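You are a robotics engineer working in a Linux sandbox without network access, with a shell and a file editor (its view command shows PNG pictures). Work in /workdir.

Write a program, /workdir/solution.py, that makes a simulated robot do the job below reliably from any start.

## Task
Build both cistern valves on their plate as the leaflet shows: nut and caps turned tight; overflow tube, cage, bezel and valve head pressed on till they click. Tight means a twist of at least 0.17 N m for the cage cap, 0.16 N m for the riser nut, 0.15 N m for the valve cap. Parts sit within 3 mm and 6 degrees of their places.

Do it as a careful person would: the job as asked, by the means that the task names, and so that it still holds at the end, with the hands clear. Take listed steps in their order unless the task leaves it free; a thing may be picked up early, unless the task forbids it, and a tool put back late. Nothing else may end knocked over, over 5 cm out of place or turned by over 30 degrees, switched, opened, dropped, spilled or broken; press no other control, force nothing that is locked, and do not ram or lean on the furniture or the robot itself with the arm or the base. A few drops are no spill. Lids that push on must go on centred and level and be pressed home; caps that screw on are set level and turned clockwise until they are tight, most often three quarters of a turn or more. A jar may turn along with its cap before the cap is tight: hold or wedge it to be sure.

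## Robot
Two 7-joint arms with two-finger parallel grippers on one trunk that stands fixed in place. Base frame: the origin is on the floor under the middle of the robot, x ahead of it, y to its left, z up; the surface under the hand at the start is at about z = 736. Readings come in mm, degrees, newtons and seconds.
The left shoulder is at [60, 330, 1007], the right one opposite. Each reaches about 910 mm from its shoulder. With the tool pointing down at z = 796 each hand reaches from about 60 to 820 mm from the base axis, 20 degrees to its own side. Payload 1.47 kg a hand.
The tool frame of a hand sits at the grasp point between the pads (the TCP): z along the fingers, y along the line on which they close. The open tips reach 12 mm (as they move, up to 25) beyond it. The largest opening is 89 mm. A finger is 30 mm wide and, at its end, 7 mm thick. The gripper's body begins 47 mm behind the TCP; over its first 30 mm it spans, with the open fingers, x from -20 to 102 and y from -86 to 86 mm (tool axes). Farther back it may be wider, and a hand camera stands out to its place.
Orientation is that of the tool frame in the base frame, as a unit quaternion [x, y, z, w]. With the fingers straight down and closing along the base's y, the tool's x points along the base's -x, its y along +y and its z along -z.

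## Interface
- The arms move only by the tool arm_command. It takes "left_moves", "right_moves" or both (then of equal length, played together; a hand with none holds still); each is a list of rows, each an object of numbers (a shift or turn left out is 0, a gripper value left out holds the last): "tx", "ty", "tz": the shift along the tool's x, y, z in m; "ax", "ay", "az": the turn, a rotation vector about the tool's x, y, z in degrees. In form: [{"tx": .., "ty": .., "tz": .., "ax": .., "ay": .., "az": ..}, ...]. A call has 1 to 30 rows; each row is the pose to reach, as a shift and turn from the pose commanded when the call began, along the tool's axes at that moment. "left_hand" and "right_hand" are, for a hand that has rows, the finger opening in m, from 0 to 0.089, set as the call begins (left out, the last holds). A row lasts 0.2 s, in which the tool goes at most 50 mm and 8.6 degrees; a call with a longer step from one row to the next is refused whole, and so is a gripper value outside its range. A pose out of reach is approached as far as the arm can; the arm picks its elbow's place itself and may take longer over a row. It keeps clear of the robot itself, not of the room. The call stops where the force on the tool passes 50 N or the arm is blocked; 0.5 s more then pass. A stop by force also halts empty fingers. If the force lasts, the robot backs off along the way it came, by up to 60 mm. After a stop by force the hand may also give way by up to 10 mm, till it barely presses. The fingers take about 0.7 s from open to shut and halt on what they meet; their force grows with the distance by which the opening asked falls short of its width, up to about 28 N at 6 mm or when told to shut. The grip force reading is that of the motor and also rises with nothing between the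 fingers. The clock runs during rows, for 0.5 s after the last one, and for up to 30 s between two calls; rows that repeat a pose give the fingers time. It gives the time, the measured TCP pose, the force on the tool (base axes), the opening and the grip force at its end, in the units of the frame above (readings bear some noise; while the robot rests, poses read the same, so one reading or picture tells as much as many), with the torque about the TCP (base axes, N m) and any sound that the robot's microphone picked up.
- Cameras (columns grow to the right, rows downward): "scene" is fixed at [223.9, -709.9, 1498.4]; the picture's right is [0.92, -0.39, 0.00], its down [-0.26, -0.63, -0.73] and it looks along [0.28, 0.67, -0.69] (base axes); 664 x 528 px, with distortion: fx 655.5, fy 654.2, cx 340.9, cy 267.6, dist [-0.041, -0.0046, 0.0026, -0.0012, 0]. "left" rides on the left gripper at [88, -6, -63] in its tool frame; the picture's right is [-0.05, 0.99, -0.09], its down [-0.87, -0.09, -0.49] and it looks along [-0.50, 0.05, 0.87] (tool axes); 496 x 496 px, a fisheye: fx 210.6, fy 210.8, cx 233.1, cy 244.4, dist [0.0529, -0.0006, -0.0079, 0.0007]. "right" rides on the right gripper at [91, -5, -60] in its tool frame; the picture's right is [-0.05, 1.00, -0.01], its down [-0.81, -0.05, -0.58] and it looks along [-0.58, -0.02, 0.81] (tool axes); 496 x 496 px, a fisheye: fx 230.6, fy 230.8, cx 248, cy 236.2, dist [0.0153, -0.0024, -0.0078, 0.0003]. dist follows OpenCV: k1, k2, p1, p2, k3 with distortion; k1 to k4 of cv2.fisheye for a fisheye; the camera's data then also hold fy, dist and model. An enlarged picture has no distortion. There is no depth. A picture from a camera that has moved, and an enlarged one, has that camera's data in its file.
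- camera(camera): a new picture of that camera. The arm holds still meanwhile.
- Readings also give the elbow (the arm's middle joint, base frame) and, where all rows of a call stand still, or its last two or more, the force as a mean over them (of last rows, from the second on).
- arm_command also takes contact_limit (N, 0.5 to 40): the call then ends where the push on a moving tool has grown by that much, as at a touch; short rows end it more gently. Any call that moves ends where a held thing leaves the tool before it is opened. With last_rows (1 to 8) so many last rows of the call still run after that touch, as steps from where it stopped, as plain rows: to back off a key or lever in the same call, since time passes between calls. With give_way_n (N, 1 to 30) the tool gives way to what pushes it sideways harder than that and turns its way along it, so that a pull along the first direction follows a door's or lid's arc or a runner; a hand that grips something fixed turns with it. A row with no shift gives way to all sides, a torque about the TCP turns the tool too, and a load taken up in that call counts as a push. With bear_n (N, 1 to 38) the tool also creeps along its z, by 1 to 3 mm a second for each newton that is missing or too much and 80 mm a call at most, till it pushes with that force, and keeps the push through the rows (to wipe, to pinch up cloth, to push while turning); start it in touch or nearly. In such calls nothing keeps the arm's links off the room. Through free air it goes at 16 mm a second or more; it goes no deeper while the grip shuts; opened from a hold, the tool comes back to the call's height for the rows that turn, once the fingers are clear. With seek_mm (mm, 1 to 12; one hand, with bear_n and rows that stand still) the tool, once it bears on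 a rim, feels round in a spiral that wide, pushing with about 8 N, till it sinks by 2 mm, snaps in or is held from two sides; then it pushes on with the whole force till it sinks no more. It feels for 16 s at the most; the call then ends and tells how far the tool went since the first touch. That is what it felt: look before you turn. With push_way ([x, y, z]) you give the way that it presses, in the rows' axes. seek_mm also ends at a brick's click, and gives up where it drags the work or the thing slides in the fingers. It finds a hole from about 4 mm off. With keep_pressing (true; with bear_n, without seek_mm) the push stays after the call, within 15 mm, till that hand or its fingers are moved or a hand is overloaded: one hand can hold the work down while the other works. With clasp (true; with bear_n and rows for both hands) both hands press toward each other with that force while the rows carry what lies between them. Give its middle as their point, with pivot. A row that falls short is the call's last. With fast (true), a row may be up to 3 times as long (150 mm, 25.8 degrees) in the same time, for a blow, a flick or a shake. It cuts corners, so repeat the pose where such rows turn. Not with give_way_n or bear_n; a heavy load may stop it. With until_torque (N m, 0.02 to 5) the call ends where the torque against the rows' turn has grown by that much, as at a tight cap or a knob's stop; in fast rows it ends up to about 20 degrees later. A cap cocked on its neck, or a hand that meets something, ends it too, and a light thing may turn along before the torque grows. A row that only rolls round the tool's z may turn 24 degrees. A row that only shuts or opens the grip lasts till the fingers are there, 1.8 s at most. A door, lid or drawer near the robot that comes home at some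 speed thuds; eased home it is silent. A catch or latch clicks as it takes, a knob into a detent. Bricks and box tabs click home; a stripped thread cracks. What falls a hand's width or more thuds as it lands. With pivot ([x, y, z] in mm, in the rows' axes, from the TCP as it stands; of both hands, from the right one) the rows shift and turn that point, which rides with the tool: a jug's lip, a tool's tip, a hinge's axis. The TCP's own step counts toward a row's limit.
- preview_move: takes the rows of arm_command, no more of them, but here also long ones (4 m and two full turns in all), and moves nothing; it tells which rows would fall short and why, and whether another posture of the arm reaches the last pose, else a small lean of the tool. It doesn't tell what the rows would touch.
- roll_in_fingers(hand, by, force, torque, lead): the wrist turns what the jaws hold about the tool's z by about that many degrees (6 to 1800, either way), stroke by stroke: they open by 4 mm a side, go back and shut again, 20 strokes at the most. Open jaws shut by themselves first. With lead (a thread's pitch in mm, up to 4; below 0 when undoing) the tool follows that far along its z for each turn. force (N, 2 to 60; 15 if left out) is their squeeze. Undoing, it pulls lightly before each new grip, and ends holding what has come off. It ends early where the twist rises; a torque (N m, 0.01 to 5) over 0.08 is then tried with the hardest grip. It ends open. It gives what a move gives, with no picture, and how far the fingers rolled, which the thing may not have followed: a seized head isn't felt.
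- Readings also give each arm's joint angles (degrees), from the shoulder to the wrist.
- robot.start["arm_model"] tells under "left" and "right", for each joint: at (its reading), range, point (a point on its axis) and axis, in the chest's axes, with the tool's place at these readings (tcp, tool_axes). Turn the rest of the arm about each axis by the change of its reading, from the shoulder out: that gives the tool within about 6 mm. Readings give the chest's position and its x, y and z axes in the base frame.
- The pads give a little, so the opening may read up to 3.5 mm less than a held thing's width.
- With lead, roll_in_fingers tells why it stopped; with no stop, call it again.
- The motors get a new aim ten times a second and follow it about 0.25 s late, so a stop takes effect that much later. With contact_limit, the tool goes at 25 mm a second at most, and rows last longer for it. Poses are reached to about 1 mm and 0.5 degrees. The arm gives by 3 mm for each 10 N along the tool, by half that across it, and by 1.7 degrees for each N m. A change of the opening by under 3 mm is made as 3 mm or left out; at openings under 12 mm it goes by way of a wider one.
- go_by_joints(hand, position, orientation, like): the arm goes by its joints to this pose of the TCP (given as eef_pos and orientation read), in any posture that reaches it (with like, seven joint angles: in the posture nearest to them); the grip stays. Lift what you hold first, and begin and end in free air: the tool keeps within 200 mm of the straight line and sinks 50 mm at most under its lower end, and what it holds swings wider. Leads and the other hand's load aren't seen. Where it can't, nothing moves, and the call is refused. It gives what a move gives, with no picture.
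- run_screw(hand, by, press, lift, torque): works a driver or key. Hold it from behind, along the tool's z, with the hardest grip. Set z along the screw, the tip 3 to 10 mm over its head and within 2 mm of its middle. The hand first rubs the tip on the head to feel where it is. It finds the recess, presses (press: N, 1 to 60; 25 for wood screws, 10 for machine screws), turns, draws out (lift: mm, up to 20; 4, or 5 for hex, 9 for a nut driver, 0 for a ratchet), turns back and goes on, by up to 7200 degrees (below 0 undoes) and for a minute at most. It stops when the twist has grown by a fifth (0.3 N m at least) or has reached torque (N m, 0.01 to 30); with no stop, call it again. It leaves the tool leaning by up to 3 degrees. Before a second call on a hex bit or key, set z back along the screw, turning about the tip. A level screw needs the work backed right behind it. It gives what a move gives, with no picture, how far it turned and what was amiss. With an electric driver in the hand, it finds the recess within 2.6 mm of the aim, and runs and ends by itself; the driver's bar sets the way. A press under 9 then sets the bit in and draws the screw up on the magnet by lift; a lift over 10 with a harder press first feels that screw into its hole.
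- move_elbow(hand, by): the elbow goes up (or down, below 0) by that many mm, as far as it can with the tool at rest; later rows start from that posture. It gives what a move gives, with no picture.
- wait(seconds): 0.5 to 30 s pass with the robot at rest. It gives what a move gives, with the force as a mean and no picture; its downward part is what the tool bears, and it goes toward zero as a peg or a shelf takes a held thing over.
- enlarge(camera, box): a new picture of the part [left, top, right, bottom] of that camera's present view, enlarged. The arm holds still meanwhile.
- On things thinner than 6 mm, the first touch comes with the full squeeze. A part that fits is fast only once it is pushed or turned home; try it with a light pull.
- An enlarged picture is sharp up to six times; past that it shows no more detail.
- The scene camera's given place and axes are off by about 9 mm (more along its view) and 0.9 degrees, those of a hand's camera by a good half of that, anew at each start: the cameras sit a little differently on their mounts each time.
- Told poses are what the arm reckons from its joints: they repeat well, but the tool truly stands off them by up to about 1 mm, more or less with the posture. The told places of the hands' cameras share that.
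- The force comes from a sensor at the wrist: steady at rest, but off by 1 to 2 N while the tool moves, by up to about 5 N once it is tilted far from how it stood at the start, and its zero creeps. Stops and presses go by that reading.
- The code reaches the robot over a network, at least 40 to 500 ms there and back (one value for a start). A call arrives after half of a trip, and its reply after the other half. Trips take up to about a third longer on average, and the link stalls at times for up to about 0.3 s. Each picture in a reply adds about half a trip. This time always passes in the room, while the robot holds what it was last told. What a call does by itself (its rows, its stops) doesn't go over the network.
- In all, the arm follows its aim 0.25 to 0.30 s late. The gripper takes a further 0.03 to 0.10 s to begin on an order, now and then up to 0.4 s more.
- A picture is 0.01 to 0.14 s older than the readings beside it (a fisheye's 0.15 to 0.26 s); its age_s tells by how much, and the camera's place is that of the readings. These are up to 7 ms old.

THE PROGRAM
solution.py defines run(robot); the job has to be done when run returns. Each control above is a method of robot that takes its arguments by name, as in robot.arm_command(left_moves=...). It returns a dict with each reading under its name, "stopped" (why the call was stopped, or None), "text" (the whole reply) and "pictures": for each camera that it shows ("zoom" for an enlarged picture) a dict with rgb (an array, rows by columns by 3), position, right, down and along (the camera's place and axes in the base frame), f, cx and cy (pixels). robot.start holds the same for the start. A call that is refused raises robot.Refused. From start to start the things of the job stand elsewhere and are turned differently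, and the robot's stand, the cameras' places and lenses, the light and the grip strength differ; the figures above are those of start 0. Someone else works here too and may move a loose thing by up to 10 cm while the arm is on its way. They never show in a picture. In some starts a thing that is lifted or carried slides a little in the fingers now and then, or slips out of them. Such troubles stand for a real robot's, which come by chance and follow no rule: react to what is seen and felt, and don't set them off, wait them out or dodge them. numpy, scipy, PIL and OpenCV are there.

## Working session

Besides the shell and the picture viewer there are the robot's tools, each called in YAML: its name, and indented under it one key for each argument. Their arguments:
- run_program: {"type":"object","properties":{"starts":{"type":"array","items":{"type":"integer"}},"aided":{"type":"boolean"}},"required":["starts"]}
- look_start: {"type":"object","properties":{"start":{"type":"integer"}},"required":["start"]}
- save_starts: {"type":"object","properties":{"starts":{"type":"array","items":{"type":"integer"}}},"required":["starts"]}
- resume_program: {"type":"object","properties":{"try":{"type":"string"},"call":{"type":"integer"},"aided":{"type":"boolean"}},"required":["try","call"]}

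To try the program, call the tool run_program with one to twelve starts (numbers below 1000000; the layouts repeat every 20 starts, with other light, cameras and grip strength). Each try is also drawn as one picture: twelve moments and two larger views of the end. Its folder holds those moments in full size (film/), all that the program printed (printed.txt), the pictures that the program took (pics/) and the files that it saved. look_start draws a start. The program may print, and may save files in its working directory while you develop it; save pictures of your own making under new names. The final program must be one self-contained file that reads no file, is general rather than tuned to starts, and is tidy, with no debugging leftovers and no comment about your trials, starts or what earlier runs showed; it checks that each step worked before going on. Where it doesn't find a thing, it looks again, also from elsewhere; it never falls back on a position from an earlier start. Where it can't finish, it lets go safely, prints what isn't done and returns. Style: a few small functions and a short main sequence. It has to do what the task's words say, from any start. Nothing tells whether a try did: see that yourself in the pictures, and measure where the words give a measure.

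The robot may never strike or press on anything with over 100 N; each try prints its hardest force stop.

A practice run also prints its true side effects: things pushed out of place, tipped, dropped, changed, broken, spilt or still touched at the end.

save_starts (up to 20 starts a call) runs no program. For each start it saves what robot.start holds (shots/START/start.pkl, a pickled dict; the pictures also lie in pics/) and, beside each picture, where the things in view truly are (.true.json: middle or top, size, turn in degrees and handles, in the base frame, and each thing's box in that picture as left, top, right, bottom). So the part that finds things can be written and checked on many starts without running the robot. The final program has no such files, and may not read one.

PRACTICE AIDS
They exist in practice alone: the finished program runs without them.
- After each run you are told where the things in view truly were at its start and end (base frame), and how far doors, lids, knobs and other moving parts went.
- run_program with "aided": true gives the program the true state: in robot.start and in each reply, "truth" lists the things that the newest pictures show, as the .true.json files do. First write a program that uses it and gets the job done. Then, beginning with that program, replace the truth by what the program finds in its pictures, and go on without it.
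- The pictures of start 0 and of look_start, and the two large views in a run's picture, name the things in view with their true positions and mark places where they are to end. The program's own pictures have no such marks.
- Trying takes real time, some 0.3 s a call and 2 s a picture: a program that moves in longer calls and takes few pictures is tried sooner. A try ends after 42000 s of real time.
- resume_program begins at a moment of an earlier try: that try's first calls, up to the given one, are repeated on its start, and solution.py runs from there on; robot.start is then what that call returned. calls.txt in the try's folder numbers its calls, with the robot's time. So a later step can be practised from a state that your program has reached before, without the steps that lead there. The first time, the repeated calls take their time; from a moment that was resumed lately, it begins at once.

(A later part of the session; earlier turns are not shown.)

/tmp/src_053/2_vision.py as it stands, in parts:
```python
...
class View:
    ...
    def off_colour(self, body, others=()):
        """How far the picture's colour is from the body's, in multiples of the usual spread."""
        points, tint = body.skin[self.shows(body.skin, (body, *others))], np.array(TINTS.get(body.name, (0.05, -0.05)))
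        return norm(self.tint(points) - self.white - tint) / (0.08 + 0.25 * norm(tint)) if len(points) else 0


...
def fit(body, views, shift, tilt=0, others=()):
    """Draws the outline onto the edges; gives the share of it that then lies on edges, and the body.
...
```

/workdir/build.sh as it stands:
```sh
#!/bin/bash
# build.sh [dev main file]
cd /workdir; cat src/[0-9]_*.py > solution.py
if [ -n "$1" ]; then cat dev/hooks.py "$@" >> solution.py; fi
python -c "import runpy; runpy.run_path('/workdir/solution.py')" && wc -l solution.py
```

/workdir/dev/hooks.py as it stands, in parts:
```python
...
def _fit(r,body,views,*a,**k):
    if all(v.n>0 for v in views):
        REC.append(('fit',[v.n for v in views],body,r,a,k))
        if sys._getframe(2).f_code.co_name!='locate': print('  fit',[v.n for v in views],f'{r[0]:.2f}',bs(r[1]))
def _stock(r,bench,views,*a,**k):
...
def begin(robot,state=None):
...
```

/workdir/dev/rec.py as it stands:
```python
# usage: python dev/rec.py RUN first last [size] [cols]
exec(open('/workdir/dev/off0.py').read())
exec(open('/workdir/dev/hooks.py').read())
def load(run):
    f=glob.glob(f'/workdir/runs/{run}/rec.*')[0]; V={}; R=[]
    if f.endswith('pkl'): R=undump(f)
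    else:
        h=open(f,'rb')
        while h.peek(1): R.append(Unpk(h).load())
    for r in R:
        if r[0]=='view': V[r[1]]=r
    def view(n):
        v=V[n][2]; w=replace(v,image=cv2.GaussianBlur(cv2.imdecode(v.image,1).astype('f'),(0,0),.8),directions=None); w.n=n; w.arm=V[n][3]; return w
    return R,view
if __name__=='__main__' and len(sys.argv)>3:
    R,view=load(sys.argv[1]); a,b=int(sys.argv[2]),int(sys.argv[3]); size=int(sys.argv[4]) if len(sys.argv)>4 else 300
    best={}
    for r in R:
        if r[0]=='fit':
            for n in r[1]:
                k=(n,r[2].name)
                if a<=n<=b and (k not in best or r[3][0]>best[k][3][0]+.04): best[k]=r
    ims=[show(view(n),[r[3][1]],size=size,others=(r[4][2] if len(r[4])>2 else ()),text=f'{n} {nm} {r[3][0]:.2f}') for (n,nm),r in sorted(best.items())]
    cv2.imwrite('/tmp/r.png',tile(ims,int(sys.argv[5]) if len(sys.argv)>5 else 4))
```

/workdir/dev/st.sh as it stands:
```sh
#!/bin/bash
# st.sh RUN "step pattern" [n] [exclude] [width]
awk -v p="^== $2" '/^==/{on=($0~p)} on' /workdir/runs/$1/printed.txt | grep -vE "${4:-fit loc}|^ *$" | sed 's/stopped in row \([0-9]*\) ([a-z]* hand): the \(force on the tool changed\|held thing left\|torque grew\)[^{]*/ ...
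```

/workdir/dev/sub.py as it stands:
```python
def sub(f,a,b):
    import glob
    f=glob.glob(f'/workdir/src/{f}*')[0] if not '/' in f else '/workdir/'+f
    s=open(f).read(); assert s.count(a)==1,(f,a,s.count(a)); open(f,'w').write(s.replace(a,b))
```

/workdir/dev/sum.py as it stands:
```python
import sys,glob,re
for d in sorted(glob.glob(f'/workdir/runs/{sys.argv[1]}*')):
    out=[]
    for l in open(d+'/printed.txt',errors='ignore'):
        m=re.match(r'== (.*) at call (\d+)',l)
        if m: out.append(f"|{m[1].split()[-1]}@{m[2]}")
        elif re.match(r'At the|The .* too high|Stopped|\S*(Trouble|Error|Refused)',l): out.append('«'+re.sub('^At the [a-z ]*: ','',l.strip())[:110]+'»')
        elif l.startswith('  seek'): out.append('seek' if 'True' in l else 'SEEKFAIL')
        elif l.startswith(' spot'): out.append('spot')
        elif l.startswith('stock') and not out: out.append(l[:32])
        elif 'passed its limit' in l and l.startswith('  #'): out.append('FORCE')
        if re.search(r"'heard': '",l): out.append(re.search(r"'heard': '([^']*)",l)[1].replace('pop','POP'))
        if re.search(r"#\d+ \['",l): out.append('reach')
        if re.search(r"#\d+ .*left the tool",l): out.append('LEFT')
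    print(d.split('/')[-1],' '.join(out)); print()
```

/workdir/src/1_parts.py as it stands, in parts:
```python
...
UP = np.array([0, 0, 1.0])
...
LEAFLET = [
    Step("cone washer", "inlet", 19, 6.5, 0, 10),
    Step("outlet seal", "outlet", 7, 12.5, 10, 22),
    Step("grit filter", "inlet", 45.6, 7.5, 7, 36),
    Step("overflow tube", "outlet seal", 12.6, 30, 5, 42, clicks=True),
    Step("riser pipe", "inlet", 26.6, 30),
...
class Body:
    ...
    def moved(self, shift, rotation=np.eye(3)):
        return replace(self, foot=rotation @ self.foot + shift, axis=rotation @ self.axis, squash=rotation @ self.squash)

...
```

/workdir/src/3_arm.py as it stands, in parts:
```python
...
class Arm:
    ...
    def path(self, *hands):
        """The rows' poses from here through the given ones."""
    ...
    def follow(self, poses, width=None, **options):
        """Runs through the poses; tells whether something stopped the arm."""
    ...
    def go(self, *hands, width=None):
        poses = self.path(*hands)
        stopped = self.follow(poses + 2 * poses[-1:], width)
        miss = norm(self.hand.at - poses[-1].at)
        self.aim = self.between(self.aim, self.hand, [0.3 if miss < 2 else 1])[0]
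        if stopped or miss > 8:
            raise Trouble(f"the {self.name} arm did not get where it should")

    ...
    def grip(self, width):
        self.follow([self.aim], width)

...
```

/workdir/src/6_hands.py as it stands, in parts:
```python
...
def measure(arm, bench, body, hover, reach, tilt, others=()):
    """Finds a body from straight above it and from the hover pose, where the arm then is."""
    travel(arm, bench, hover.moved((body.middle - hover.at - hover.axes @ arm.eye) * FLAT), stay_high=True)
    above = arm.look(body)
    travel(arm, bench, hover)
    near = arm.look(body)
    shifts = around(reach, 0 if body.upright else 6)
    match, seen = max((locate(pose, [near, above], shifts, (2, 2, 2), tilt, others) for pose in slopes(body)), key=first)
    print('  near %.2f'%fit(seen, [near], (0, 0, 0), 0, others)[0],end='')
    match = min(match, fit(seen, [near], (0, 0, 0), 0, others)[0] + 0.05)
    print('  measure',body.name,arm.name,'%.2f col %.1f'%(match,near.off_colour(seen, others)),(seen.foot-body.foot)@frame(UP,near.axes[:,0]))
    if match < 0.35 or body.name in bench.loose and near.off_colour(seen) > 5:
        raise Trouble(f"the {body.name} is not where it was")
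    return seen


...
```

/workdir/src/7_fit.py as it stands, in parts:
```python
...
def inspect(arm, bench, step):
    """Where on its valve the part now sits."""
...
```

run_program:
  starts: [2,5,6,7,8,9,10,11]
  aided: true

```text
start 2: the program ran to its end; ended at 2121 s after 1640 calls; force stops 0; side effects: none; picture: runs/054_start2/film.png
truly, at the start (base frame, mm): outlet seal middle [776.0, -154.0, 749.0], turned 63.0 degrees; half flush float middle [437.0, 480.0, 753.0], turned -18.0 degrees; float spacer middle [637.0, -34.0, 749.0], turned 69.0 degrees; full flush float middle [521.0, 504.0, 749.0], turned 180.0 degrees; ring button middle [574.0, 16.0, 752.0], turned -93.0 degrees; centre button middle [263.0, 596.0, 754.0], turned -42.0 degrees; cone washer middle [363.0, 148.0, 744.0], turned 123.0 degrees; grit filter middle [532.0, -264.0, 751.0], turned -140.0 degrees; riser pipe middle [543.0, -207.0, 788.0], turned -82.0 degrees; float stop middle [592.0, 277.0, 747.0], turned 110.0 degrees; fill float middle [410.0, -114.0, 761.0], turned -115.0 degrees; diaphragm middle [340.0, 222.0, 748.0], turned 13.0 degrees; overflow tube middle [396.0, 75.0, 757.0], turned 176.0 degrees; valve cage middle [466.0, 343.0, 782.0], turned -99.0 degrees; cage cap middle [646.0, 91.0, 753.0], turned 46.0 degrees; button bezel middle [526.0, -123.0, 755.0], turned -17.0 degrees
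truly, at the end (base frame, mm): outlet seal middle [487.0, 221.0, 768.0], turned 106.0 degrees; half flush float middle [487.0, 221.0, 809.0], turned -123.0 degrees; float spacer middle [487.0, 221.0, 832.0], turned 98.0 degrees; full flush float middle [487.0, 221.0, 850.0], turned 134.0 degrees; ring button middle [487.0, 221.0, 919.0], turned -63.0 degrees; centre button middle [487.0, 221.0, 920.0], turned 170.0 degrees; cone washer middle [501.0, 87.0, 775.0], turned 138.0 degrees; grit filter middle [501.0, 87.0, 811.0], turned 10.0 degrees; riser pipe middle [500.0, 86.0, 828.0], turned -56.0 degrees; float stop middle [500.0, 86.0, 795.0], turned 67.0 degrees; fill float middle [501.0, 86.0, 824.0], turned -84.0 degrees; diaphragm middle [501.0, 86.0, 891.0], turned 22.0 degrees; overflow tube middle [487.0, 221.0, 821.0], turned 76.0 degrees; valve cage middle [486.0, 221.0, 824.0], turned -72.0 degrees; cage cap middle [486.0, 221.0, 889.0], turned 158.0 degrees; button bezel middle [486.0, 221.0, 907.0], turned 13.0 degrees

start 5: the program ran to its end; ended at 2178 s after 1772 calls; force stops 0; side effects: outlet button is still touched; picture: runs/054_start5/film.png
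truly, at the start (base frame, mm): outlet seal middle [533.0, 129.0, 752.0], turned -153.0 degrees; half flush float middle [397.0, 85.0, 756.0], turned 148.0 degrees; float spacer middle [541.0, 370.0, 752.0], turned -80.0 degrees; full flush float middle [375.0, -247.0, 752.0], turned 143.0 degrees; ring button middle [492.0, 261.0, 755.0], turned 78.0 degrees; centre button middle [732.0, 258.0, 757.0], turned 27.0 degrees; cone washer middle [336.0, -113.0, 747.0], turned 177.0 degrees; grit filter middle [641.0, -75.0, 754.0], turned 11.0 degrees; riser pipe middle [378.0, 0.0, 791.0], turned 64.0 degrees; float stop middle [394.0, -303.0, 750.0], turned 3.0 degrees; fill float middle [459.0, -252.0, 765.0], turned -107.0 degrees; diaphragm middle [368.0, -520.0, 751.0], turned -155.0 degrees; overflow tube middle [644.0, -188.0, 761.0], turned -21.0 degrees; valve cage middle [611.0, 259.0, 779.0], turned 96.0 degrees; cage cap middle [617.0, -454.0, 756.0], turned 152.0 degrees; button bezel middle [341.0, 240.0, 758.0], turned 8.0 degrees
truly, at the end (base frame, mm): outlet seal middle [514.0, -4.0, 771.0], turned -94.0 degrees; half flush float middle [514.0, -3.0, 812.0], turned 124.0 degrees; float spacer middle [514.0, -3.0, 835.0], turned -111.0 degrees; full flush float middle [514.0, -3.0, 853.0], turned 173.0 degrees; ring button middle [513.0, -3.0, 921.0], turned 48.0 degrees; centre button middle [486.0, 212.0, 776.0], turned 114.0 degrees; cone washer middle [509.0, -138.0, 778.0], turned -164.0 degrees; grit filter middle [508.0, -138.0, 814.0], turned -20.0 degrees; riser pipe middle [509.0, -138.0, 831.0], turned 33.0 degrees; float stop middle [509.0, -138.0, 798.0], turned -55.0 degrees; fill float middle [508.0, -138.0, 827.0], turned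 -17.0 degrees; overflow tube middle [514.0, -4.0, 824.0], turned -33.0 degrees; valve cage middle [514.0, -3.0, 827.0], turned 110.0 degrees; cage cap middle [514.0, -3.0, 891.0], turned -44.0 degrees; button bezel middle [514.0, -3.0, 910.0], turned -1.0 degrees; riser nut middle [508.0, -138.0, 778.0], turned 177.0 degrees

start 6: the program ran to its end; ended at 831 s after 502 calls; force stops 0; side effects: none; picture: runs/054_start6/film.png
truly, at the start (base frame, mm): outlet seal middle [649.0, 81.0, 752.0], turned 80.0 degrees; half flush float middle [339.0, 466.0, 756.0], turned -56.0 degrees; float spacer middle [433.0, -242.0, 752.0], turned 44.0 degrees; full flush float middle [468.0, 250.0, 752.0], turned -99.0 degrees; ring button middle [498.0, 327.0, 755.0], turned 92.0 degrees; centre button middle [375.0, 168.0, 757.0], turned 9.0 degrees; cone washer middle [517.0, -160.0, 747.0], turned -20.0 degrees; grit filter middle [355.0, -12.0, 754.0], turned -117.0 degrees; riser pipe middle [458.0, 80.0, 791.0], turned 164.0 degrees; float stop middle [646.0, -15.0, 750.0], turned -160.0 degrees; fill float middle [502.0, -306.0, 765.0], turned -179.0 degrees; diaphragm middle [566.0, 468.0, 751.0], turned 113.0 degrees; overflow tube middle [357.0, 254.0, 761.0], turned -160.0 degrees; valve cage middle [842.0, 349.0, 779.0], turned -24.0 degrees; cage cap middle [356.0, 360.0, 756.0], turned -159.0 degrees; button bezel middle [675.0, 174.0, 758.0], turned 44.0 degrees
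truly, at the end (base frame, mm): outlet seal middle [649.0, 81.0, 752.0], turned 80.0 degrees; half flush float middle [339.0, 466.0, 756.0], turned -56.0 degrees; float spacer middle [433.0, -242.0, 752.0], turned 44.0 degrees; full flush float middle [468.0, 250.0, 752.0], turned -99.0 degrees; ring button middle [498.0, 327.0, 755.0], turned 92.0 degrees; centre button middle [375.0, 168.0, 757.0], turned 9.0 degrees; cone washer middle [550.0, 7.0, 814.0], turned 6.0 degrees; grit filter middle [355.0, -12.0, 754.0], turned -117.0 degrees; riser pipe middle [458.0, 80.0, 791.0], turned 164.0 degrees; float stop middle [646.0, -15.0, 750.0], turned -160.0 degrees; fill float middle [502.0, -306.0, 765.0], turned -179.0 degrees; diaphragm middle [566.0, 468.0, 751.0], turned 113.0 degrees; overflow tube middle [357.0, 254.0, 761.0], turned -160.0 degrees; valve cage middle [842.0, 349.0, 779.0], turned -24.0 degrees; cage cap middle [356.0, 360.0, 756.0], turned -159.0 degrees; button bezel middle [675.0, 174.0, 758.0], turned 44.0 degrees

start 7: the program ran to its end; ended at 2150 s after 1483 calls; force stops 0; side effects: none; picture: runs/054_start7/film.png
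truly, at the start (base frame, mm): outlet seal middle [395.0, 400.0, 740.0], turned 55.0 degrees; half flush float middle [360.0, 116.0, 744.0], turned 1.0 degrees; float spacer middle [348.0, -565.0, 740.0], turned 172.0 degrees; full flush float middle [641.0, 251.0, 740.0], turned 135.0 degrees; ring button middle [426.0, 212.0, 743.0], turned -61.0 degrees; centre button middle [326.0, 224.0, 745.0], turned -158.0 degrees; cone washer middle [632.0, -124.0, 735.0], turned 83.0 degrees; grit filter middle [438.0, -74.0, 742.0], turned 109.0 degrees; riser pipe middle [586.0, -201.0, 779.0], turned -1.0 degrees; float stop middle [320.0, -141.0, 738.0], turned -40.0 degrees; fill float middle [376.0, -243.0, 752.0], turned 51.0 degrees; diaphragm middle [548.0, -477.0, 739.0], turned -166.0 degrees; overflow tube middle [719.0, 49.0, 749.0], turned 118.0 degrees; valve cage middle [756.0, 207.0, 766.0], turned -64.0 degrees; cage cap middle [550.0, -296.0, 744.0], turned -137.0 degrees; button bezel middle [433.0, 7.0, 747.0], turned 86.0 degrees
truly, at the end (base frame, mm): outlet seal middle [510.0, -21.0, 759.0], turned 11.0 degrees; half flush float middle [511.0, -21.0, 800.0], turned 2.0 degrees; float spacer middle [510.0, -22.0, 823.0], turned -112.0 degrees; full flush float middle [510.0, -21.0, 842.0], turned -116.0 degrees; ring button middle [426.0, 212.0, 743.0], turned -61.0 degrees; centre button middle [326.0, 224.0, 745.0], turned -158.0 degrees; cone washer middle [497.0, -156.0, 766.0], turned 31.0 degrees; grit filter middle [497.0, -155.0, 803.0], turned 94.0 degrees; riser pipe middle [497.0, -156.0, 819.0], turned 4.0 degrees; float stop middle [497.0, -156.0, 786.0], turned -101.0 degrees; fill float middle [497.0, -155.0, 815.0], turned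 141.0 degrees; diaphragm middle [548.0, -477.0, 739.0], turned -166.0 degrees; overflow tube middle [510.0, -21.0, 812.0], turned 65.0 degrees; valve cage middle [418.0, -551.0, 794.0], turned -122.0 degrees; cage cap middle [550.0, -296.0, 744.0], turned -137.0 degrees; button bezel middle [433.0, 7.0, 747.0], turned 86.0 degrees

start 8: the program ran to its end; ended at 2282 s after 1669 calls; force stops 0; side effects: none; picture: runs/054_start8/film.png
truly, at the start (base frame, mm): outlet seal middle [616.0, 458.0, 748.0], turned 127.0 degrees; half flush float middle [390.0, 365.0, 752.0], turned 165.0 degrees; float spacer middle [477.0, -144.0, 748.0], turned -40.0 degrees; full flush float middle [725.0, -257.0, 748.0], turned -131.0 degrees; ring button middle [500.0, -201.0, 751.0], turned 85.0 degrees; centre button middle [422.0, -22.0, 753.0], turned 160.0 degrees; cone washer middle [366.0, 208.0, 743.0], turned 41.0 degrees; grit filter middle [442.0, 113.0, 750.0], turned -53.0 degrees; riser pipe middle [644.0, -83.0, 787.0], turned -3.0 degrees; float stop middle [340.0, 506.0, 746.0], turned -143.0 degrees; fill float middle [654.0, -159.0, 760.0], turned -154.0 degrees; diaphragm middle [635.0, 127.0, 747.0], turned -98.0 degrees; overflow tube middle [687.0, 66.0, 757.0], turned -143.0 degrees; valve cage middle [741.0, 411.0, 774.0], turned -28.0 degrees; cage cap middle [420.0, -282.0, 751.0], turned -85.0 degrees; button bezel middle [722.0, 106.0, 754.0], turned -160.0 degrees
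truly, at the end (base frame, mm): outlet seal middle [542.0, 144.0, 766.0], turned -36.0 degrees; half flush float middle [542.0, 144.0, 807.0], turned 134.0 degrees; float spacer middle [542.0, 145.0, 830.0], turned 5.0 degrees; full flush float middle [543.0, 144.0, 848.0], turned -41.0 degrees; ring button middle [543.0, 144.0, 916.0], turned -125.0 degrees; centre button middle [543.0, 143.0, 917.0], turned 175.0 degrees; cone washer middle [543.0, 11.0, 773.0], turned 70.0 degrees; grit filter middle [543.0, 10.0, 810.0], turned -83.0 degrees; riser pipe middle [543.0, 10.0, 826.0], turned -49.0 degrees; float stop middle [543.0, 10.0, 793.0], turned 159.0 degrees; fill float middle [543.0, 10.0, 822.0], turned -64.0 degrees; diaphragm middle [543.0, 10.0, 888.0], turned -127.0 degrees; overflow tube middle [542.0, 144.0, 819.0], turned 167.0 degrees; valve cage middle [542.0, 144.0, 822.0], turned 75.0 degrees; cage cap middle [542.0, 144.0, 886.0], turned -135.0 degrees; button bezel middle [542.0, 144.0, 904.0], turned -115.0 degrees

start 9: the program ran to its end; ended at 2664 s after 1648 calls; force stops 0; side effects: none; picture: runs/054_start9/film.png
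truly, at the start (base frame, mm): outlet seal middle [397.0, 26.0, 754.0], turned -98.0 degrees; half flush float middle [420.0, -208.0, 758.0], turned 87.0 degrees; float spacer middle [585.0, 111.0, 754.0], turned -86.0 degrees; full flush float middle [275.0, 458.0, 754.0], turned 107.0 degrees; ring button middle [621.0, -10.0, 757.0], turned 128.0 degrees; centre button middle [287.0, 311.0, 758.0], turned 120.0 degrees; cone washer middle [503.0, -106.0, 749.0], turned -44.0 degrees; grit filter middle [370.0, 246.0, 756.0], turned 58.0 degrees; riser pipe middle [445.0, -310.0, 790.0], turned 45.0 degrees; float stop middle [362.0, -302.0, 752.0], turned 54.0 degrees; fill float middle [582.0, -444.0, 765.0], turned 115.0 degrees; diaphragm middle [301.0, -47.0, 753.0], turned -157.0 degrees; overflow tube middle [517.0, 385.0, 762.0], turned 147.0 degrees; valve cage middle [615.0, 542.0, 778.0], turned 99.0 degrees; cage cap middle [485.0, 286.0, 757.0], turned 171.0 degrees; button bezel middle [379.0, 124.0, 760.0], turned -73.0 degrees
truly, at the end (base frame, mm): outlet seal middle [483.0, 113.0, 771.0], turned -55.0 degrees; half flush float middle [483.0, 113.0, 810.0], turned 177.0 degrees; float spacer middle [483.0, 113.0, 831.0], turned -117.0 degrees; full flush float middle [483.0, 113.0, 848.0], turned 47.0 degrees; ring button middle [483.0, 113.0, 911.0], turned 128.0 degrees; centre button middle [483.0, 113.0, 913.0], turned 94.0 degrees; cone washer middle [496.0, -13.0, 778.0], turned 8.0 degrees; grit filter middle [496.0, -13.0, 812.0], turned 43.0 degrees; riser pipe middle [495.0, -12.0, 827.0], turned 75.0 degrees; float stop middle [495.0, -12.0, 796.0], turned 83.0 degrees; fill float middle [496.0, -12.0, 823.0], turned -154.0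 degrees; diaphragm middle [495.0, -13.0, 886.0], turned -174.0 degrees; overflow tube middle [483.0, 113.0, 820.0], turned 50.0 degrees; valve cage middle [482.0, 112.0, 823.0], turned -78.0 degrees; cage cap middle [482.0, 112.0, 884.0], turned 42.0 degrees; button bezel middle [482.0, 112.0, 901.0], turned 167.0 degrees

start 10: the program ran to its end; ended at 2937 s after 1694 calls; force stops 0; side effects: none; picture: runs/054_start10/film.png
truly, at the start (base frame, mm): outlet seal middle [563.0, 167.0, 742.0], turned 16.0 degrees; half flush float middle [370.0, -270.0, 746.0], turned -14.0 degrees; float spacer middle [404.0, 110.0, 742.0], turned -101.0 degrees; full flush float middle [354.0, -52.0, 742.0], turned -44.0 degrees; ring button middle [300.0, -243.0, 745.0], turned -81.0 degrees; centre button middle [248.0, -513.0, 747.0], turned 99.0 degrees; cone washer middle [427.0, 31.0, 738.0], turned -43.0 degrees; grit filter middle [523.0, -202.0, 744.0], turned -166.0 degrees; riser pipe middle [248.0, -281.0, 778.0], turned -99.0 degrees; float stop middle [318.0, 106.0, 740.0], turned -136.0 degrees; fill float middle [268.0, -386.0, 754.0], turned 114.0 degrees; diaphragm middle [561.0, -481.0, 741.0], turned -126.0 degrees; overflow tube middle [376.0, 282.0, 750.0], turned 138.0 degrees; valve cage middle [709.0, 197.0, 766.0], turned 41.0 degrees; cage cap middle [607.0, -36.0, 746.0], turned 145.0 degrees; button bezel middle [324.0, -139.0, 748.0], turned -134.0 degrees
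truly, at the end (base frame, mm): outlet seal middle [470.0, -62.0, 759.0], turned -76.0 degrees; half flush float middle [470.0, -63.0, 797.0], turned 16.0 degrees; float spacer middle [470.0, -62.0, 817.0], turned -117.0 degrees; full flush float middle [470.0, -62.0, 834.0], turned -45.0 degrees; ring button middle [470.0, -64.0, 896.0], turned -96.0 degrees; centre button middle [470.0, -64.0, 898.0], turned -140.0 degrees; cone washer middle [459.0, -185.0, 766.0], turned -10.0 degrees; grit filter middle [459.0, -185.0, 799.0], turned -166.0 degrees; riser pipe middle [459.0, -185.0, 814.0], turned -89.0 degrees; float stop middle [458.0, -185.0, 784.0], turned -151.0 degrees; fill float middle [458.0, -185.0, 810.0], turned -142.0 degrees; diaphragm middle [459.0, -185.0, 871.0], turned -85.0 degrees; overflow tube middle [470.0, -62.0, 807.0], turned 12.0 degrees; valve cage middle [470.0, -63.0, 810.0], turned -90.0 degrees; cage cap middle [470.0, -63.0, 869.0], turned 71.0 degrees; button bezel middle [470.0, -63.0, 886.0], turned -164.0 degrees

start 11: the program ran to its end; ended at 2369 s after 1620 calls; force stops 1, the hardest at 56 N; side effects: none; picture: runs/054_start11/film.png
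truly, at the start (base frame, mm): outlet seal middle [624.0, -248.0, 743.0], turned 52.0 degrees; half flush float middle [734.0, -292.0, 747.0], turned -180.0 degrees; float spacer middle [481.0, -298.0, 743.0], turned 149.0 degrees; full flush float middle [721.0, 165.0, 742.0], turned -80.0 degrees; ring button middle [483.0, 307.0, 746.0], turned 101.0 degrees; centre button middle [693.0, 300.0, 747.0], turned -57.0 degrees; cone washer middle [516.0, -39.0, 738.0], turned 32.0 degrees; grit filter middle [700.0, -51.0, 745.0], turned 26.0 degrees; riser pipe middle [741.0, -115.0, 780.0], turned -112.0 degrees; float stop middle [435.0, -379.0, 741.0], turned -82.0 degrees; fill float middle [416.0, -446.0, 754.0], turned 95.0 degrees; diaphragm middle [812.0, 395.0, 742.0], turned 98.0 degrees; overflow tube middle [505.0, 31.0, 751.0], turned 131.0 degrees; valve cage middle [889.0, 180.0, 768.0], turned -78.0 degrees; cage cap middle [567.0, 233.0, 746.0], turned -138.0 degrees; button bezel middle [527.0, -96.0, 748.0], turned -168.0 degrees
truly, at the end (base frame, mm): outlet seal middle [637.0, -27.0, 760.0], turned -14.0 degrees; half flush float middle [637.0, -27.0, 799.0], turned -90.0 degrees; float spacer middle [637.0, -27.0, 821.0], turned 164.0 degrees; full flush float middle [638.0, -28.0, 838.0], turned -80.0 degrees; ring button middle [483.0, 307.0, 746.0], turned 101.0 degrees; centre button middle [693.0, 300.0, 747.0], turned -57.0 degrees; cone washer middle [624.0, -154.0, 767.0], turned -81.0 degrees; grit filter middle [623.0, -154.0, 802.0], turned 42.0 degrees; riser pipe middle [623.0, -155.0, 817.0], turned -122.0 degrees; float stop middle [624.0, -154.0, 786.0], turned -127.0 degrees; fill float middle [624.0, -155.0, 813.0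], turned -145.0 degrees; diaphragm middle [812.0, 395.0, 742.0], turned 98.0 degrees; overflow tube middle [637.0, -27.0, 810.0], turned 124.0 degrees; valve cage middle [902.0, 173.0, 768.0], turned -79.0 degrees; cage cap middle [567.0, 233.0, 746.0], turned -138.0 degrees; button bezel middle [527.0, -96.0, 748.0], turned -168.0 degrees
```

```bash
cd /workdir; python dev/sum.py 054
```

```text
054_start10 stock 19 level 740.2 scale 0.981 |washer@129 |seal@190 «the outlet is not where it was.» spot «the outlet is not where it was.» spot LEFT LEFT |filter@323 |tube@369 spot snap |pipe@436 «the right arm did not get where it should.» |float@500 |nut@541 reach |spacer@824 |stop@868 |float@903 |float@947 |cage@991 spot spot snap LEFT |head@1113 snap |cap@1162 |diaphragm@1314 |bezel@1353 snap |cap@1403 |button@1613 seek |button@1656 |end@1692

054_start11 stock 19 level 739.8 scale 1.019 |washer@126 |seal@186 «the outlet is not where it was.» spot «the fingers missed the outlet seal.» «the fingers missed the outlet seal.» «the outlet is not where it was.» spot «the outlet is not where it was.» spot LEFT |filter@439 |tube@491 spot snap |pipe@568 |float@615 |nut@661 FORCE SEEKFAIL «the riser nut does not go on.» spot |spacer@1052 |stop@1095 |float@1130 |float@1183 |cage@1228 «the left arm did not get where it should.» «no way to take the valve cage.» «no way to take the valve cage.» «no way to take the valve cage.» «the valve cage is nowhere to be seen.» «the valve cage is nowhere to be seen.» «the valve cage is nowhere to be seen.» «<run_path>.Trouble: the valve cage could not be fitted»

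054_start2 stock 19 level 739.1 scale 1.080 |washer@125 |seal@184 spot |filter@267 |tube@335 spot snap |pipe@399 |float@452 |nut@502 |spacer@796 |stop@842 |float@877 |float@921 «the fill float is not where it was.» |cage@991 «the valve cage is not where it was.» spot spot seek snap |head@1106 seek snap |cap@1152 |diaphragm@1274 |bezel@1316 snap LEFT |cap@1391 |button@1561 |button@1602 |end@1638

054_start5 stock 19 level 739.2 scale 1.075 |washer@124 |seal@181 LEFT |filter@236 |tube@296 spot spot snap |pipe@384 |float@429 |nut@477 |spacer@795 |stop@845 |float@885 |float@927 |cage@970 spot LEFT «the left arm was stopped on its way.» spot spot «the valve cage is not where it was.» LEFT «the left arm was stopped on its way.» snap LEFT |head@1191 snap |cap@1239 |diaphragm@1363 |bezel@1404 snap |cap@1460 |button@1635 |button@1681 thud LEFT «the left arm was stopped on its way.» spot spot «the centre button did not meet the table.» spot «the centre button did not meet the table.» spot «the centre button did not meet the table.» spot «the centre button did not meet the table.» spot «the centre button did not meet the table.» spot «the centre button did not meet the table.» «<run_path>.Trouble: the centre button could not be fitted» spot «<run_path>.Trouble: the centre button did not meet the table»

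054_start6 stock 19 level 739.2 scale 1.074 |washer@125 LEFT LEFT «The cone washer sits too high.» «the cone washer has slipped.» «no way to take the cone washer.» «the cone washer is nowhere to be seen.» «no way to take the cone washer.» «the cone washer is nowhere to be seen.» «the cone washer is not on its valve.» «the cone washer is nowhere to be seen.» «<run_path>.Trouble: the cone washer could not be fitted»

054_start7 stock 19 level 739.1 scale 1.083 |washer@129 |seal@189 «the outlet is not where it was.» spot LEFT |filter@276 |tube@327 spot snap |pipe@397 |float@443 |nut@491 |spacer@1094 |stop@1137 |float@1172 |float@1217 |cage@1262 spot spot «the valve cage has slipped.» spot «the valve cage is not where it was.» «the valve cage has slipped.» spot «the valve cage has slipped.» spot «the valve cage has slipped.» spot «the valve cage is not where it was.» «the valve cage has slipped.» «<run_path>.Trouble: the valve cage could not be fitted» spot

054_start8 stock 19 level 739.2 scale 1.070 |washer@125 |seal@189 |filter@248 |tube@299 spot spot snap |pipe@389 |float@441 seek |nut@487 |spacer@784 |stop@828 |float@864 |float@914 |cage@959 spot spot snap LEFT |head@1077 snap |cap@1130 POP «a snap fit came loose.» snap |diaphragm@1307 |bezel@1348 snap |cap@1398 |button@1585 |button@1626 |end@1667

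054_start9 stock 19 level 740.0 scale 1.004 |washer@125 |seal@184 «the outlet is not where it was.» spot «the outlet seal has slipped.» LEFT |filter@302 |tube@354 spot snap |pipe@419 |float@467 seek |nut@516 reach reach reach reach reach |spacer@787 |stop@835 |float@877 |float@922 |cage@971 spot «the valve cage is not where it was.» snap |head@1068 snap |cap@1120 |diaphragm@1273 |bezel@1313 snap |cap@1361 |button@1569 |button@1609 |end@1646
```

View /workdir/runs/054_start2/film.png

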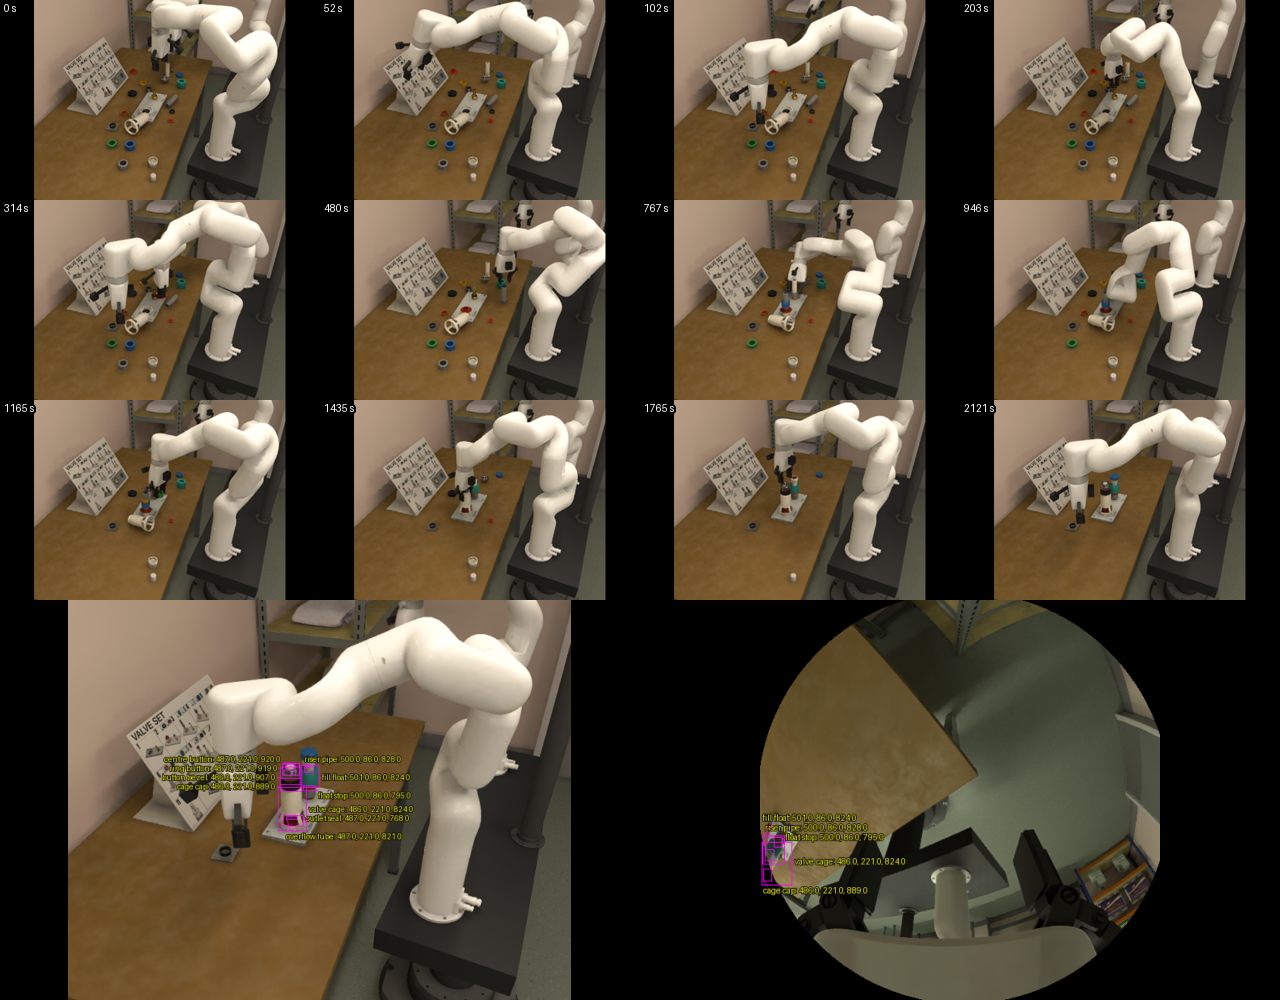

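```bash
cd /workdir && dev/st.sh 054_start6 "cone washer" 36 "fit loc|^stock|held" 330 | tail -n +7
```

```text
 press #135 [2. 757.64] 762.7:4(2) 762.8:1(0) drift [0.1 0.1]
 TOUCH cone washer right -0.81 table 0.33 mount -6.28 lean 0
 #142 216s arm_ r {'right_hand': 0.0291} 1 [516.6 -159.8 769.2] F [-0.1 -0.2 0.3] M [0.03 -0.02 0.0] w 29.6 0.7 
 close cone washer 30.9 -1.3
 LOAD cone washer right 0.77 [0.52 -0.98 -1.42]
 fit [150] 0.80 inlet [549.67 5.52 749.9] ax[0. -0.] s1.074
 near 0.80 fit [150] 0.80 inlet [549.67 5.52 749.9] ax[0. -0.] s1.074
 measure inlet right 0.81 col 5.7 [0.26 -0.16 -1.3]
 LOAD cone washer right 0.80 [0.2 -0.11 -0.28]
 #161 238s arm_ r {'contact_limit': 3} 3 [550.3 6.8 834.7] F [-0.2 -0.2 -0.2] M [0.06 -0.06 0.01] w 30.8 4.8 row3 force on the tool changed 
 lower #161 [28.38 40.38 40.38 0.] 42.8<0.7> 41.7<0.6> 41.0<0.7> 40.0<0.4> 39.0<0.1> 39.0<0.2> 38.0<0.3> 37.0<0.7> 33.0<0.4> end [0.92 0.21]
 press #166 [10. 826.02] 830.1:3(1) 829.7:4(0) 827.8:4(1) 826.2:4(1) 826.2:-1(1) drift [0.4 0.3]
 put_on cone washer [0.95 0.45 28.59] low 28.37752736038385 rise 40.4
 #179 258s arm_ r {'contact_limit': 3} 12 [549.5 5.7 845.2] F [-0.2 0.0 1.1] M [0.02 -0.07 0.0] w 22.8 1.1 row2 force on the tool changed 
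 lower #179 [-44.38 0. -40.38] 2.9<0.4> 1.6<0.2> 0.8<1.0> 0.7<0.1> -0.6<0.0> -1.6<0.1> -2.3<0.2>1(0) -2.5<0.2>2(0) -2.6<0.3>1(0) end [-0.06 -0.25]
 press #187 [14. 799.37] 841.0:3(1) 840.9:6(3) 840.7:9(3) 840.5:11(4) 840.3:13(3) 840.0:14(3) 839.7:17(3) 840.3:2(1) drift [0.9 0.3]
 #190 269s arm_ r {'right_hand': 0.0409} 1 [549.9 5.0 888.5] F [0.0 0.1 0.2] M [-0.01 -0.01 0.0] w 40.3 0.1 
 after 0.67 col 0.3 [0.32 0.06 34.8] right cone washer
 TRUE cone washer [551.0 7.0 814.0] yaw 6.0 tilt 25 levels [48.51 70.85]
 lower #195 [-38.8 0. -34.8] 3.3<0.2>2(1) 3.2<0.1>3(1) end [-0.02 -0.11]
 press #202 [14. 799.37] 841.2:6(1) 841.0:9(3) 840.4:10(2) 840.3:13(3) 839.7:15(2) 839.5:18(2) 840.0:3(1) drift [0.4 0.4]
 #205 287s arm_ r {'right_hand': 0.0409} 1 [549.2 6.1 882.2] F [-0.3 -0.3 0.3] M [0.04 -0.04 0.0] w 40.3 0.0 
 after 0.65 col 0.1 [0.31 0.25 35.05] right cone washer
 TRUE cone washer [551.0 7.0 814.0] yaw 5.0 tilt 24 levels [48.51 70.85]
The cone washer sits too high.
 grip left [549.67 5.52 831.1] [0. -0. -6.47] w 30.9 14
 #214 untwist left [32.5 -4.4 1.0 96.1 -0.1 88.4 0.0] None
 fit [217] 0.38 cone washer [549.34 5.94 805.03] ax[0. -0.] s1.074
 near 0.38 fit [217] 0.38 cone washer [549.34 5.94 805.03] ax[0. -0.] s1.074
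 measure cone washer left 0.43 col 0.1 [-0.07 -0.53 -0.33]
```

```bash
cd /workdir && python - <<'E'
import sys,re; sys.path.insert(0,'dev')
from sub import sub
sub('6_','''    print('  near %.2f'%fit(seen, [near], (0, 0, 0), 0, others)[0],end='')
    match = min(match, fit(seen, [near], (0, 0, 0), 0, others)[0] + 0.05)
''','')
sub('6_','''    if match < 0.35 or body.name in bench.loose and near.off_colour(seen) > 5:''','''    if match < 0.35 or body.name in bench.loose and (near.off_colour(seen) > 5 or fit(seen, [near], (0, 0, 0))[0] < 0.25):''')
sub('dev/hooks.py',"if sys._getframe(2).f_code.co_name!='locate':","if sys._getframe(2).f_code.co_name not in('locate','measure'):")
E
for r in runs/05[04]_*; do echo $(basename $r) $(dev/st.sh $(basename $r) "cone washer" 40 "fit " 400 | grep -E "close|LOAD|held|press.*\[10" | head -7 | sed 's/cone washer//; s/LOAD *[a-z]*//; s/held \[[^]]*\] \[[^]]*\]/T/; s/press #[0-9]* \[[^]]*\]/P/; s/drift.*//; s/[0-9]*\.[0-9]://g'); done
cat > dev/m_x.py <<'E'
STATE='/workdir/runs/054_start6/state125.pkl'
def run(robot):
    try:
        robot,arms,bench=begin(robot,STATE); robot.n=187; robot.loud=True
        step=LEAFLET[0]; arm=arms[1]; arm.aim=arm.hand; del bench.loose[step.name]
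        arm.follow([arm.aim]*2,bear_n=8,seek_mm=3); print(robot.last['text'][:400])
        arm.aim=arm.hand; arm.go(arm.hand.moved(80*UP)); arm.grip(41)
        inspect(arm,bench,step)
    except Exception:
        print(robot.last['text']); traceback.print_exc(file=sys.stdout)
    finally: print(' '*4000)
E
./build.sh dev/m_x.py
```

```text
050_start2 close 31.1 -1.4 0.77 [0.05 0.73 -1.15] T [([0.1 -0.3 0.7] 0)] 0.32 [-0.18 -0.03 8.06] T [([131.7 -71.7 92.1] 0)] 0.32 [-0.09 -0.11 8.07] T [([131.7 -71.7 92.1] 0)]
050_start5 close 30.9 -2.0 0.07 [-0.05 -0.02 3.03] T [([-87.0 40.1 26.4] 0)] 0.07 [0.07 -0.02 3.02] T [([-87.0 40.1 26.4] 0)] close 30.9 -3.2 close 30.9 -1.7
050_start6 close 30.9 -1.3 0.71 [0.06 -0.2 -0.2] T [([0.1 0.2 -4.4] 0)] 0.74 [0.05 -0.3 -0.11] T [([0.5 -0.7 -4.9] 0)]
050_start7 #141 217s arm_ r {'right_hand': 0.0294} 1 [633.0 -123.5 758.4] F [-0.2 -0.1 -0.1] M [0.01 -0.03 -0.01] w 29.9 0.0 row1 held thing left close 31.2 -2.1 0.76 [0.2 -0.16 -0.38] T [([0.3 -0.5 9.1] 0)] 0.79 [-0.17 -0.33 -0.12] T [([-0.2 -0.1 8.0] 0)] #160 238s arm_ r {'contact_limit': 3} 1 [497.3 -155.7 828.4] F [-0.1 0.2 -0.3] M [0.04 0.0 0.0] w 28.3 0.6 row1 held thing left
054_start10 close 28.2 -1.8 0.78 [-0.16 0.26 -0.66] T [([0.1 -0.6 6.0] 0)] 0.77 [-0.02 -0.14 -0.2] T [([-0.4 -0.3 6.5] 0)]
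054_start11 close 29.4 -1.8 0.77 [0.05 -0.04 -0.4] T [([0.0 -0.4 6.3] 0)] 0.78 [-0.47 -0.15 -0.21] T [([-0.4 -0.3 4.8] 1)]
054_start2 close 31.1 -1.4 0.80 [-0.24 0.52 -0.97] T [([1.1 0.3 -0.2] 1)] 0.81 [-0.08 -0.21 -0.07] T [([0.8 0.7 -0.4] 0)]
054_start5 close 31.0 -1.8 0.77 [0.28 -0.17 0.03] T [([0.8 -0.2 -3.4] 0)] 0.76 [0.32 0.39 -0.67] T [([1.6 -0.4 -2.8] 0)]
054_start6 close 30.9 -1.3 0.77 [0.52 -0.98 -1.42] T [([-1.1 -0.8 -4.9] 0)] 0.80 [0.2 -0.11 -0.28] T [([-0.1 -1.3 -5.4] 0)] P 3(1) 4(0) 4(1) 4(1) -1(1) #188 267s arm_ r {} 3 [550.0 5.2 887.0] F [-0.7 -0.1 0.0] M [0.01 -0.1 0.02] w 22.4 0.0 row3 held thing left
054_start7 close 31.2 -1.6 0.77 [0.38 -0.2 -0.31] T [([0.4 0.1 8.2] 0)] 0.78 [-0.23 -0.46 -0.] T [([0.2 -0.5 7.6] 0)]
054_start8 close 30.8 -0.8 close 30.8 -1.7 0.79 [0.54 -0.15 -0.25] T [([-0.6 0.1 1.0] 0)] 0.78 [-0.32 -0.46 0.07] T [([-0.6 -0.3 0.1] 0)]
054_start9 close 28.9 -1.3 0.81 [-0.04 0.01 -0.49] T [([0.1 0.2 -5.5] 0)] 0.82 [-0.11 -0.25 -0.17] T [([-0.1 -0.0 -5.4] 1)]
1640 solution.py
```

resume_program:
  try: "054_start6"
  call: 187
  aided: true

```text
start 6: the program ran to its end; ended at 293 s after 3 calls; force stops 0; side effects: none; picture: runs/055_start6/film.png
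truly, at the start (base frame, mm): outlet seal middle [649.0, 81.0, 752.0], turned 80.0 degrees; half flush float middle [339.0, 466.0, 756.0], turned -56.0 degrees; float spacer middle [433.0, -242.0, 752.0], turned 44.0 degrees; full flush float middle [468.0, 250.0, 752.0], turned -99.0 degrees; ring button middle [498.0, 327.0, 755.0], turned 92.0 degrees; centre button middle [375.0, 168.0, 757.0], turned 9.0 degrees; cone washer middle [517.0, -160.0, 747.0], turned -20.0 degrees; grit filter middle [355.0, -12.0, 754.0], turned -117.0 degrees; riser pipe middle [458.0, 80.0, 791.0], turned 164.0 degrees; float stop middle [646.0, -15.0, 750.0], turned -160.0 degrees; fill float middle [502.0, -306.0, 765.0], turned -179.0 degrees; diaphragm middle [566.0, 468.0, 751.0], turned 113.0 degrees; overflow tube middle [357.0, 254.0, 761.0], turned -160.0 degrees; valve cage middle [842.0, 349.0, 779.0], turned -24.0 degrees; cage cap middle [356.0, 360.0, 756.0], turned -159.0 degrees; button bezel middle [675.0, 174.0, 758.0], turned 44.0 degrees
truly, at the end (base frame, mm): outlet seal middle [649.0, 81.0, 752.0], turned 80.0 degrees; half flush float middle [339.0, 466.0, 756.0], turned -56.0 degrees; float spacer middle [433.0, -242.0, 752.0], turned 44.0 degrees; full flush float middle [468.0, 250.0, 752.0], turned -99.0 degrees; ring button middle [498.0, 327.0, 755.0], turned 92.0 degrees; centre button middle [375.0, 168.0, 757.0], turned 9.0 degrees; cone washer middle [551.0, 6.0, 814.0], turned 8.0 degrees; grit filter middle [355.0, -12.0, 754.0], turned -117.0 degrees; riser pipe middle [458.0, 80.0, 791.0], turned 164.0 degrees; float stop middle [646.0, -15.0, 750.0], turned -160.0 degrees; fill float middle [502.0, -306.0, 765.0], turned -179.0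 degrees; diaphragm middle [566.0, 468.0, 751.0], turned 113.0 degrees; overflow tube middle [357.0, 254.0, 761.0], turned -160.0 degrees; valve cage middle [842.0, 349.0, 779.0], turned -24.0 degrees; cage cap middle [356.0, 360.0, 756.0], turned -159.0 degrees; button bezel middle [675.0, 174.0, 758.0], turned 44.0 degrees
```

```bash
cd /workdir && grep -v '^ *$' runs/055*/printed.txt | sed 's/  */ /g' | cut -c1-300 | head -20
```

```text
 #188 274s arm_ r {'bear_n': 8, 'seek_mm': 3} 2 [549.2, 4.7, 844.9] F [-2.2, -0.8, 1.9] M [0.01, -0.03, 0.01] w 22.8 1.0 stopped in row 2 (right hand): the held thing left the tool; the commanded {'the right tool went since the first touch': [-1.6, -1.3, 0.5]}
 #189 291s arm_ r {'bear_n': 8, 'seek_mm': 3} 1 [550.0, 4.0, 844.8] F [-4.0, 7.0, 8.4] M [0.27, 0.13, -0.03] w 23.9 4.6 {'the right tool went since the first touch': [-0.3, -2.1, -0.3]}
clock: 290.9
left_eef_pos: [420.3, 552.0, 1003.4]
left_orientation: [0.966, 0.258, -0.002, 0.004]
left_force: [0.0, -0.2, -0.1]
left_mean force: [-0.02, -0.18, -0.1]
left_moment: [0.04, -0.02, 0.0]
left_grip_width: 88.2
left_grip_force: 0.1
left_joint angles: [-81.4, -14.5, 45.3, 121.3, 11.3, 69.7, -11.2]
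left_elbow: [91.0, 287.1, 1299.9]
right_eef_pos: [550.0, 4.0, 844.8]
right_orientation: [0.96
 #190 292s arm_ r {} 4 [551.2, -2.8, 918.2] F [-0.6, 0.1, 0.0] M [-0.01, -0.08, 0.0] w 22.4 0.1 
clock: 292.5
left_eef_pos: [420.5, 551.8, 1003.4]
left_orientation: [0.966, 0.258, -0.002, 0.003]
left_force: [-0.2, -0.3, 0.2]
left_mean force: [-0.17, -0.3, 0.15]
```

```bash
cd /workdir && python dev/rec.py 054_start6 143 222 330 4
```

```text
(no output)
```

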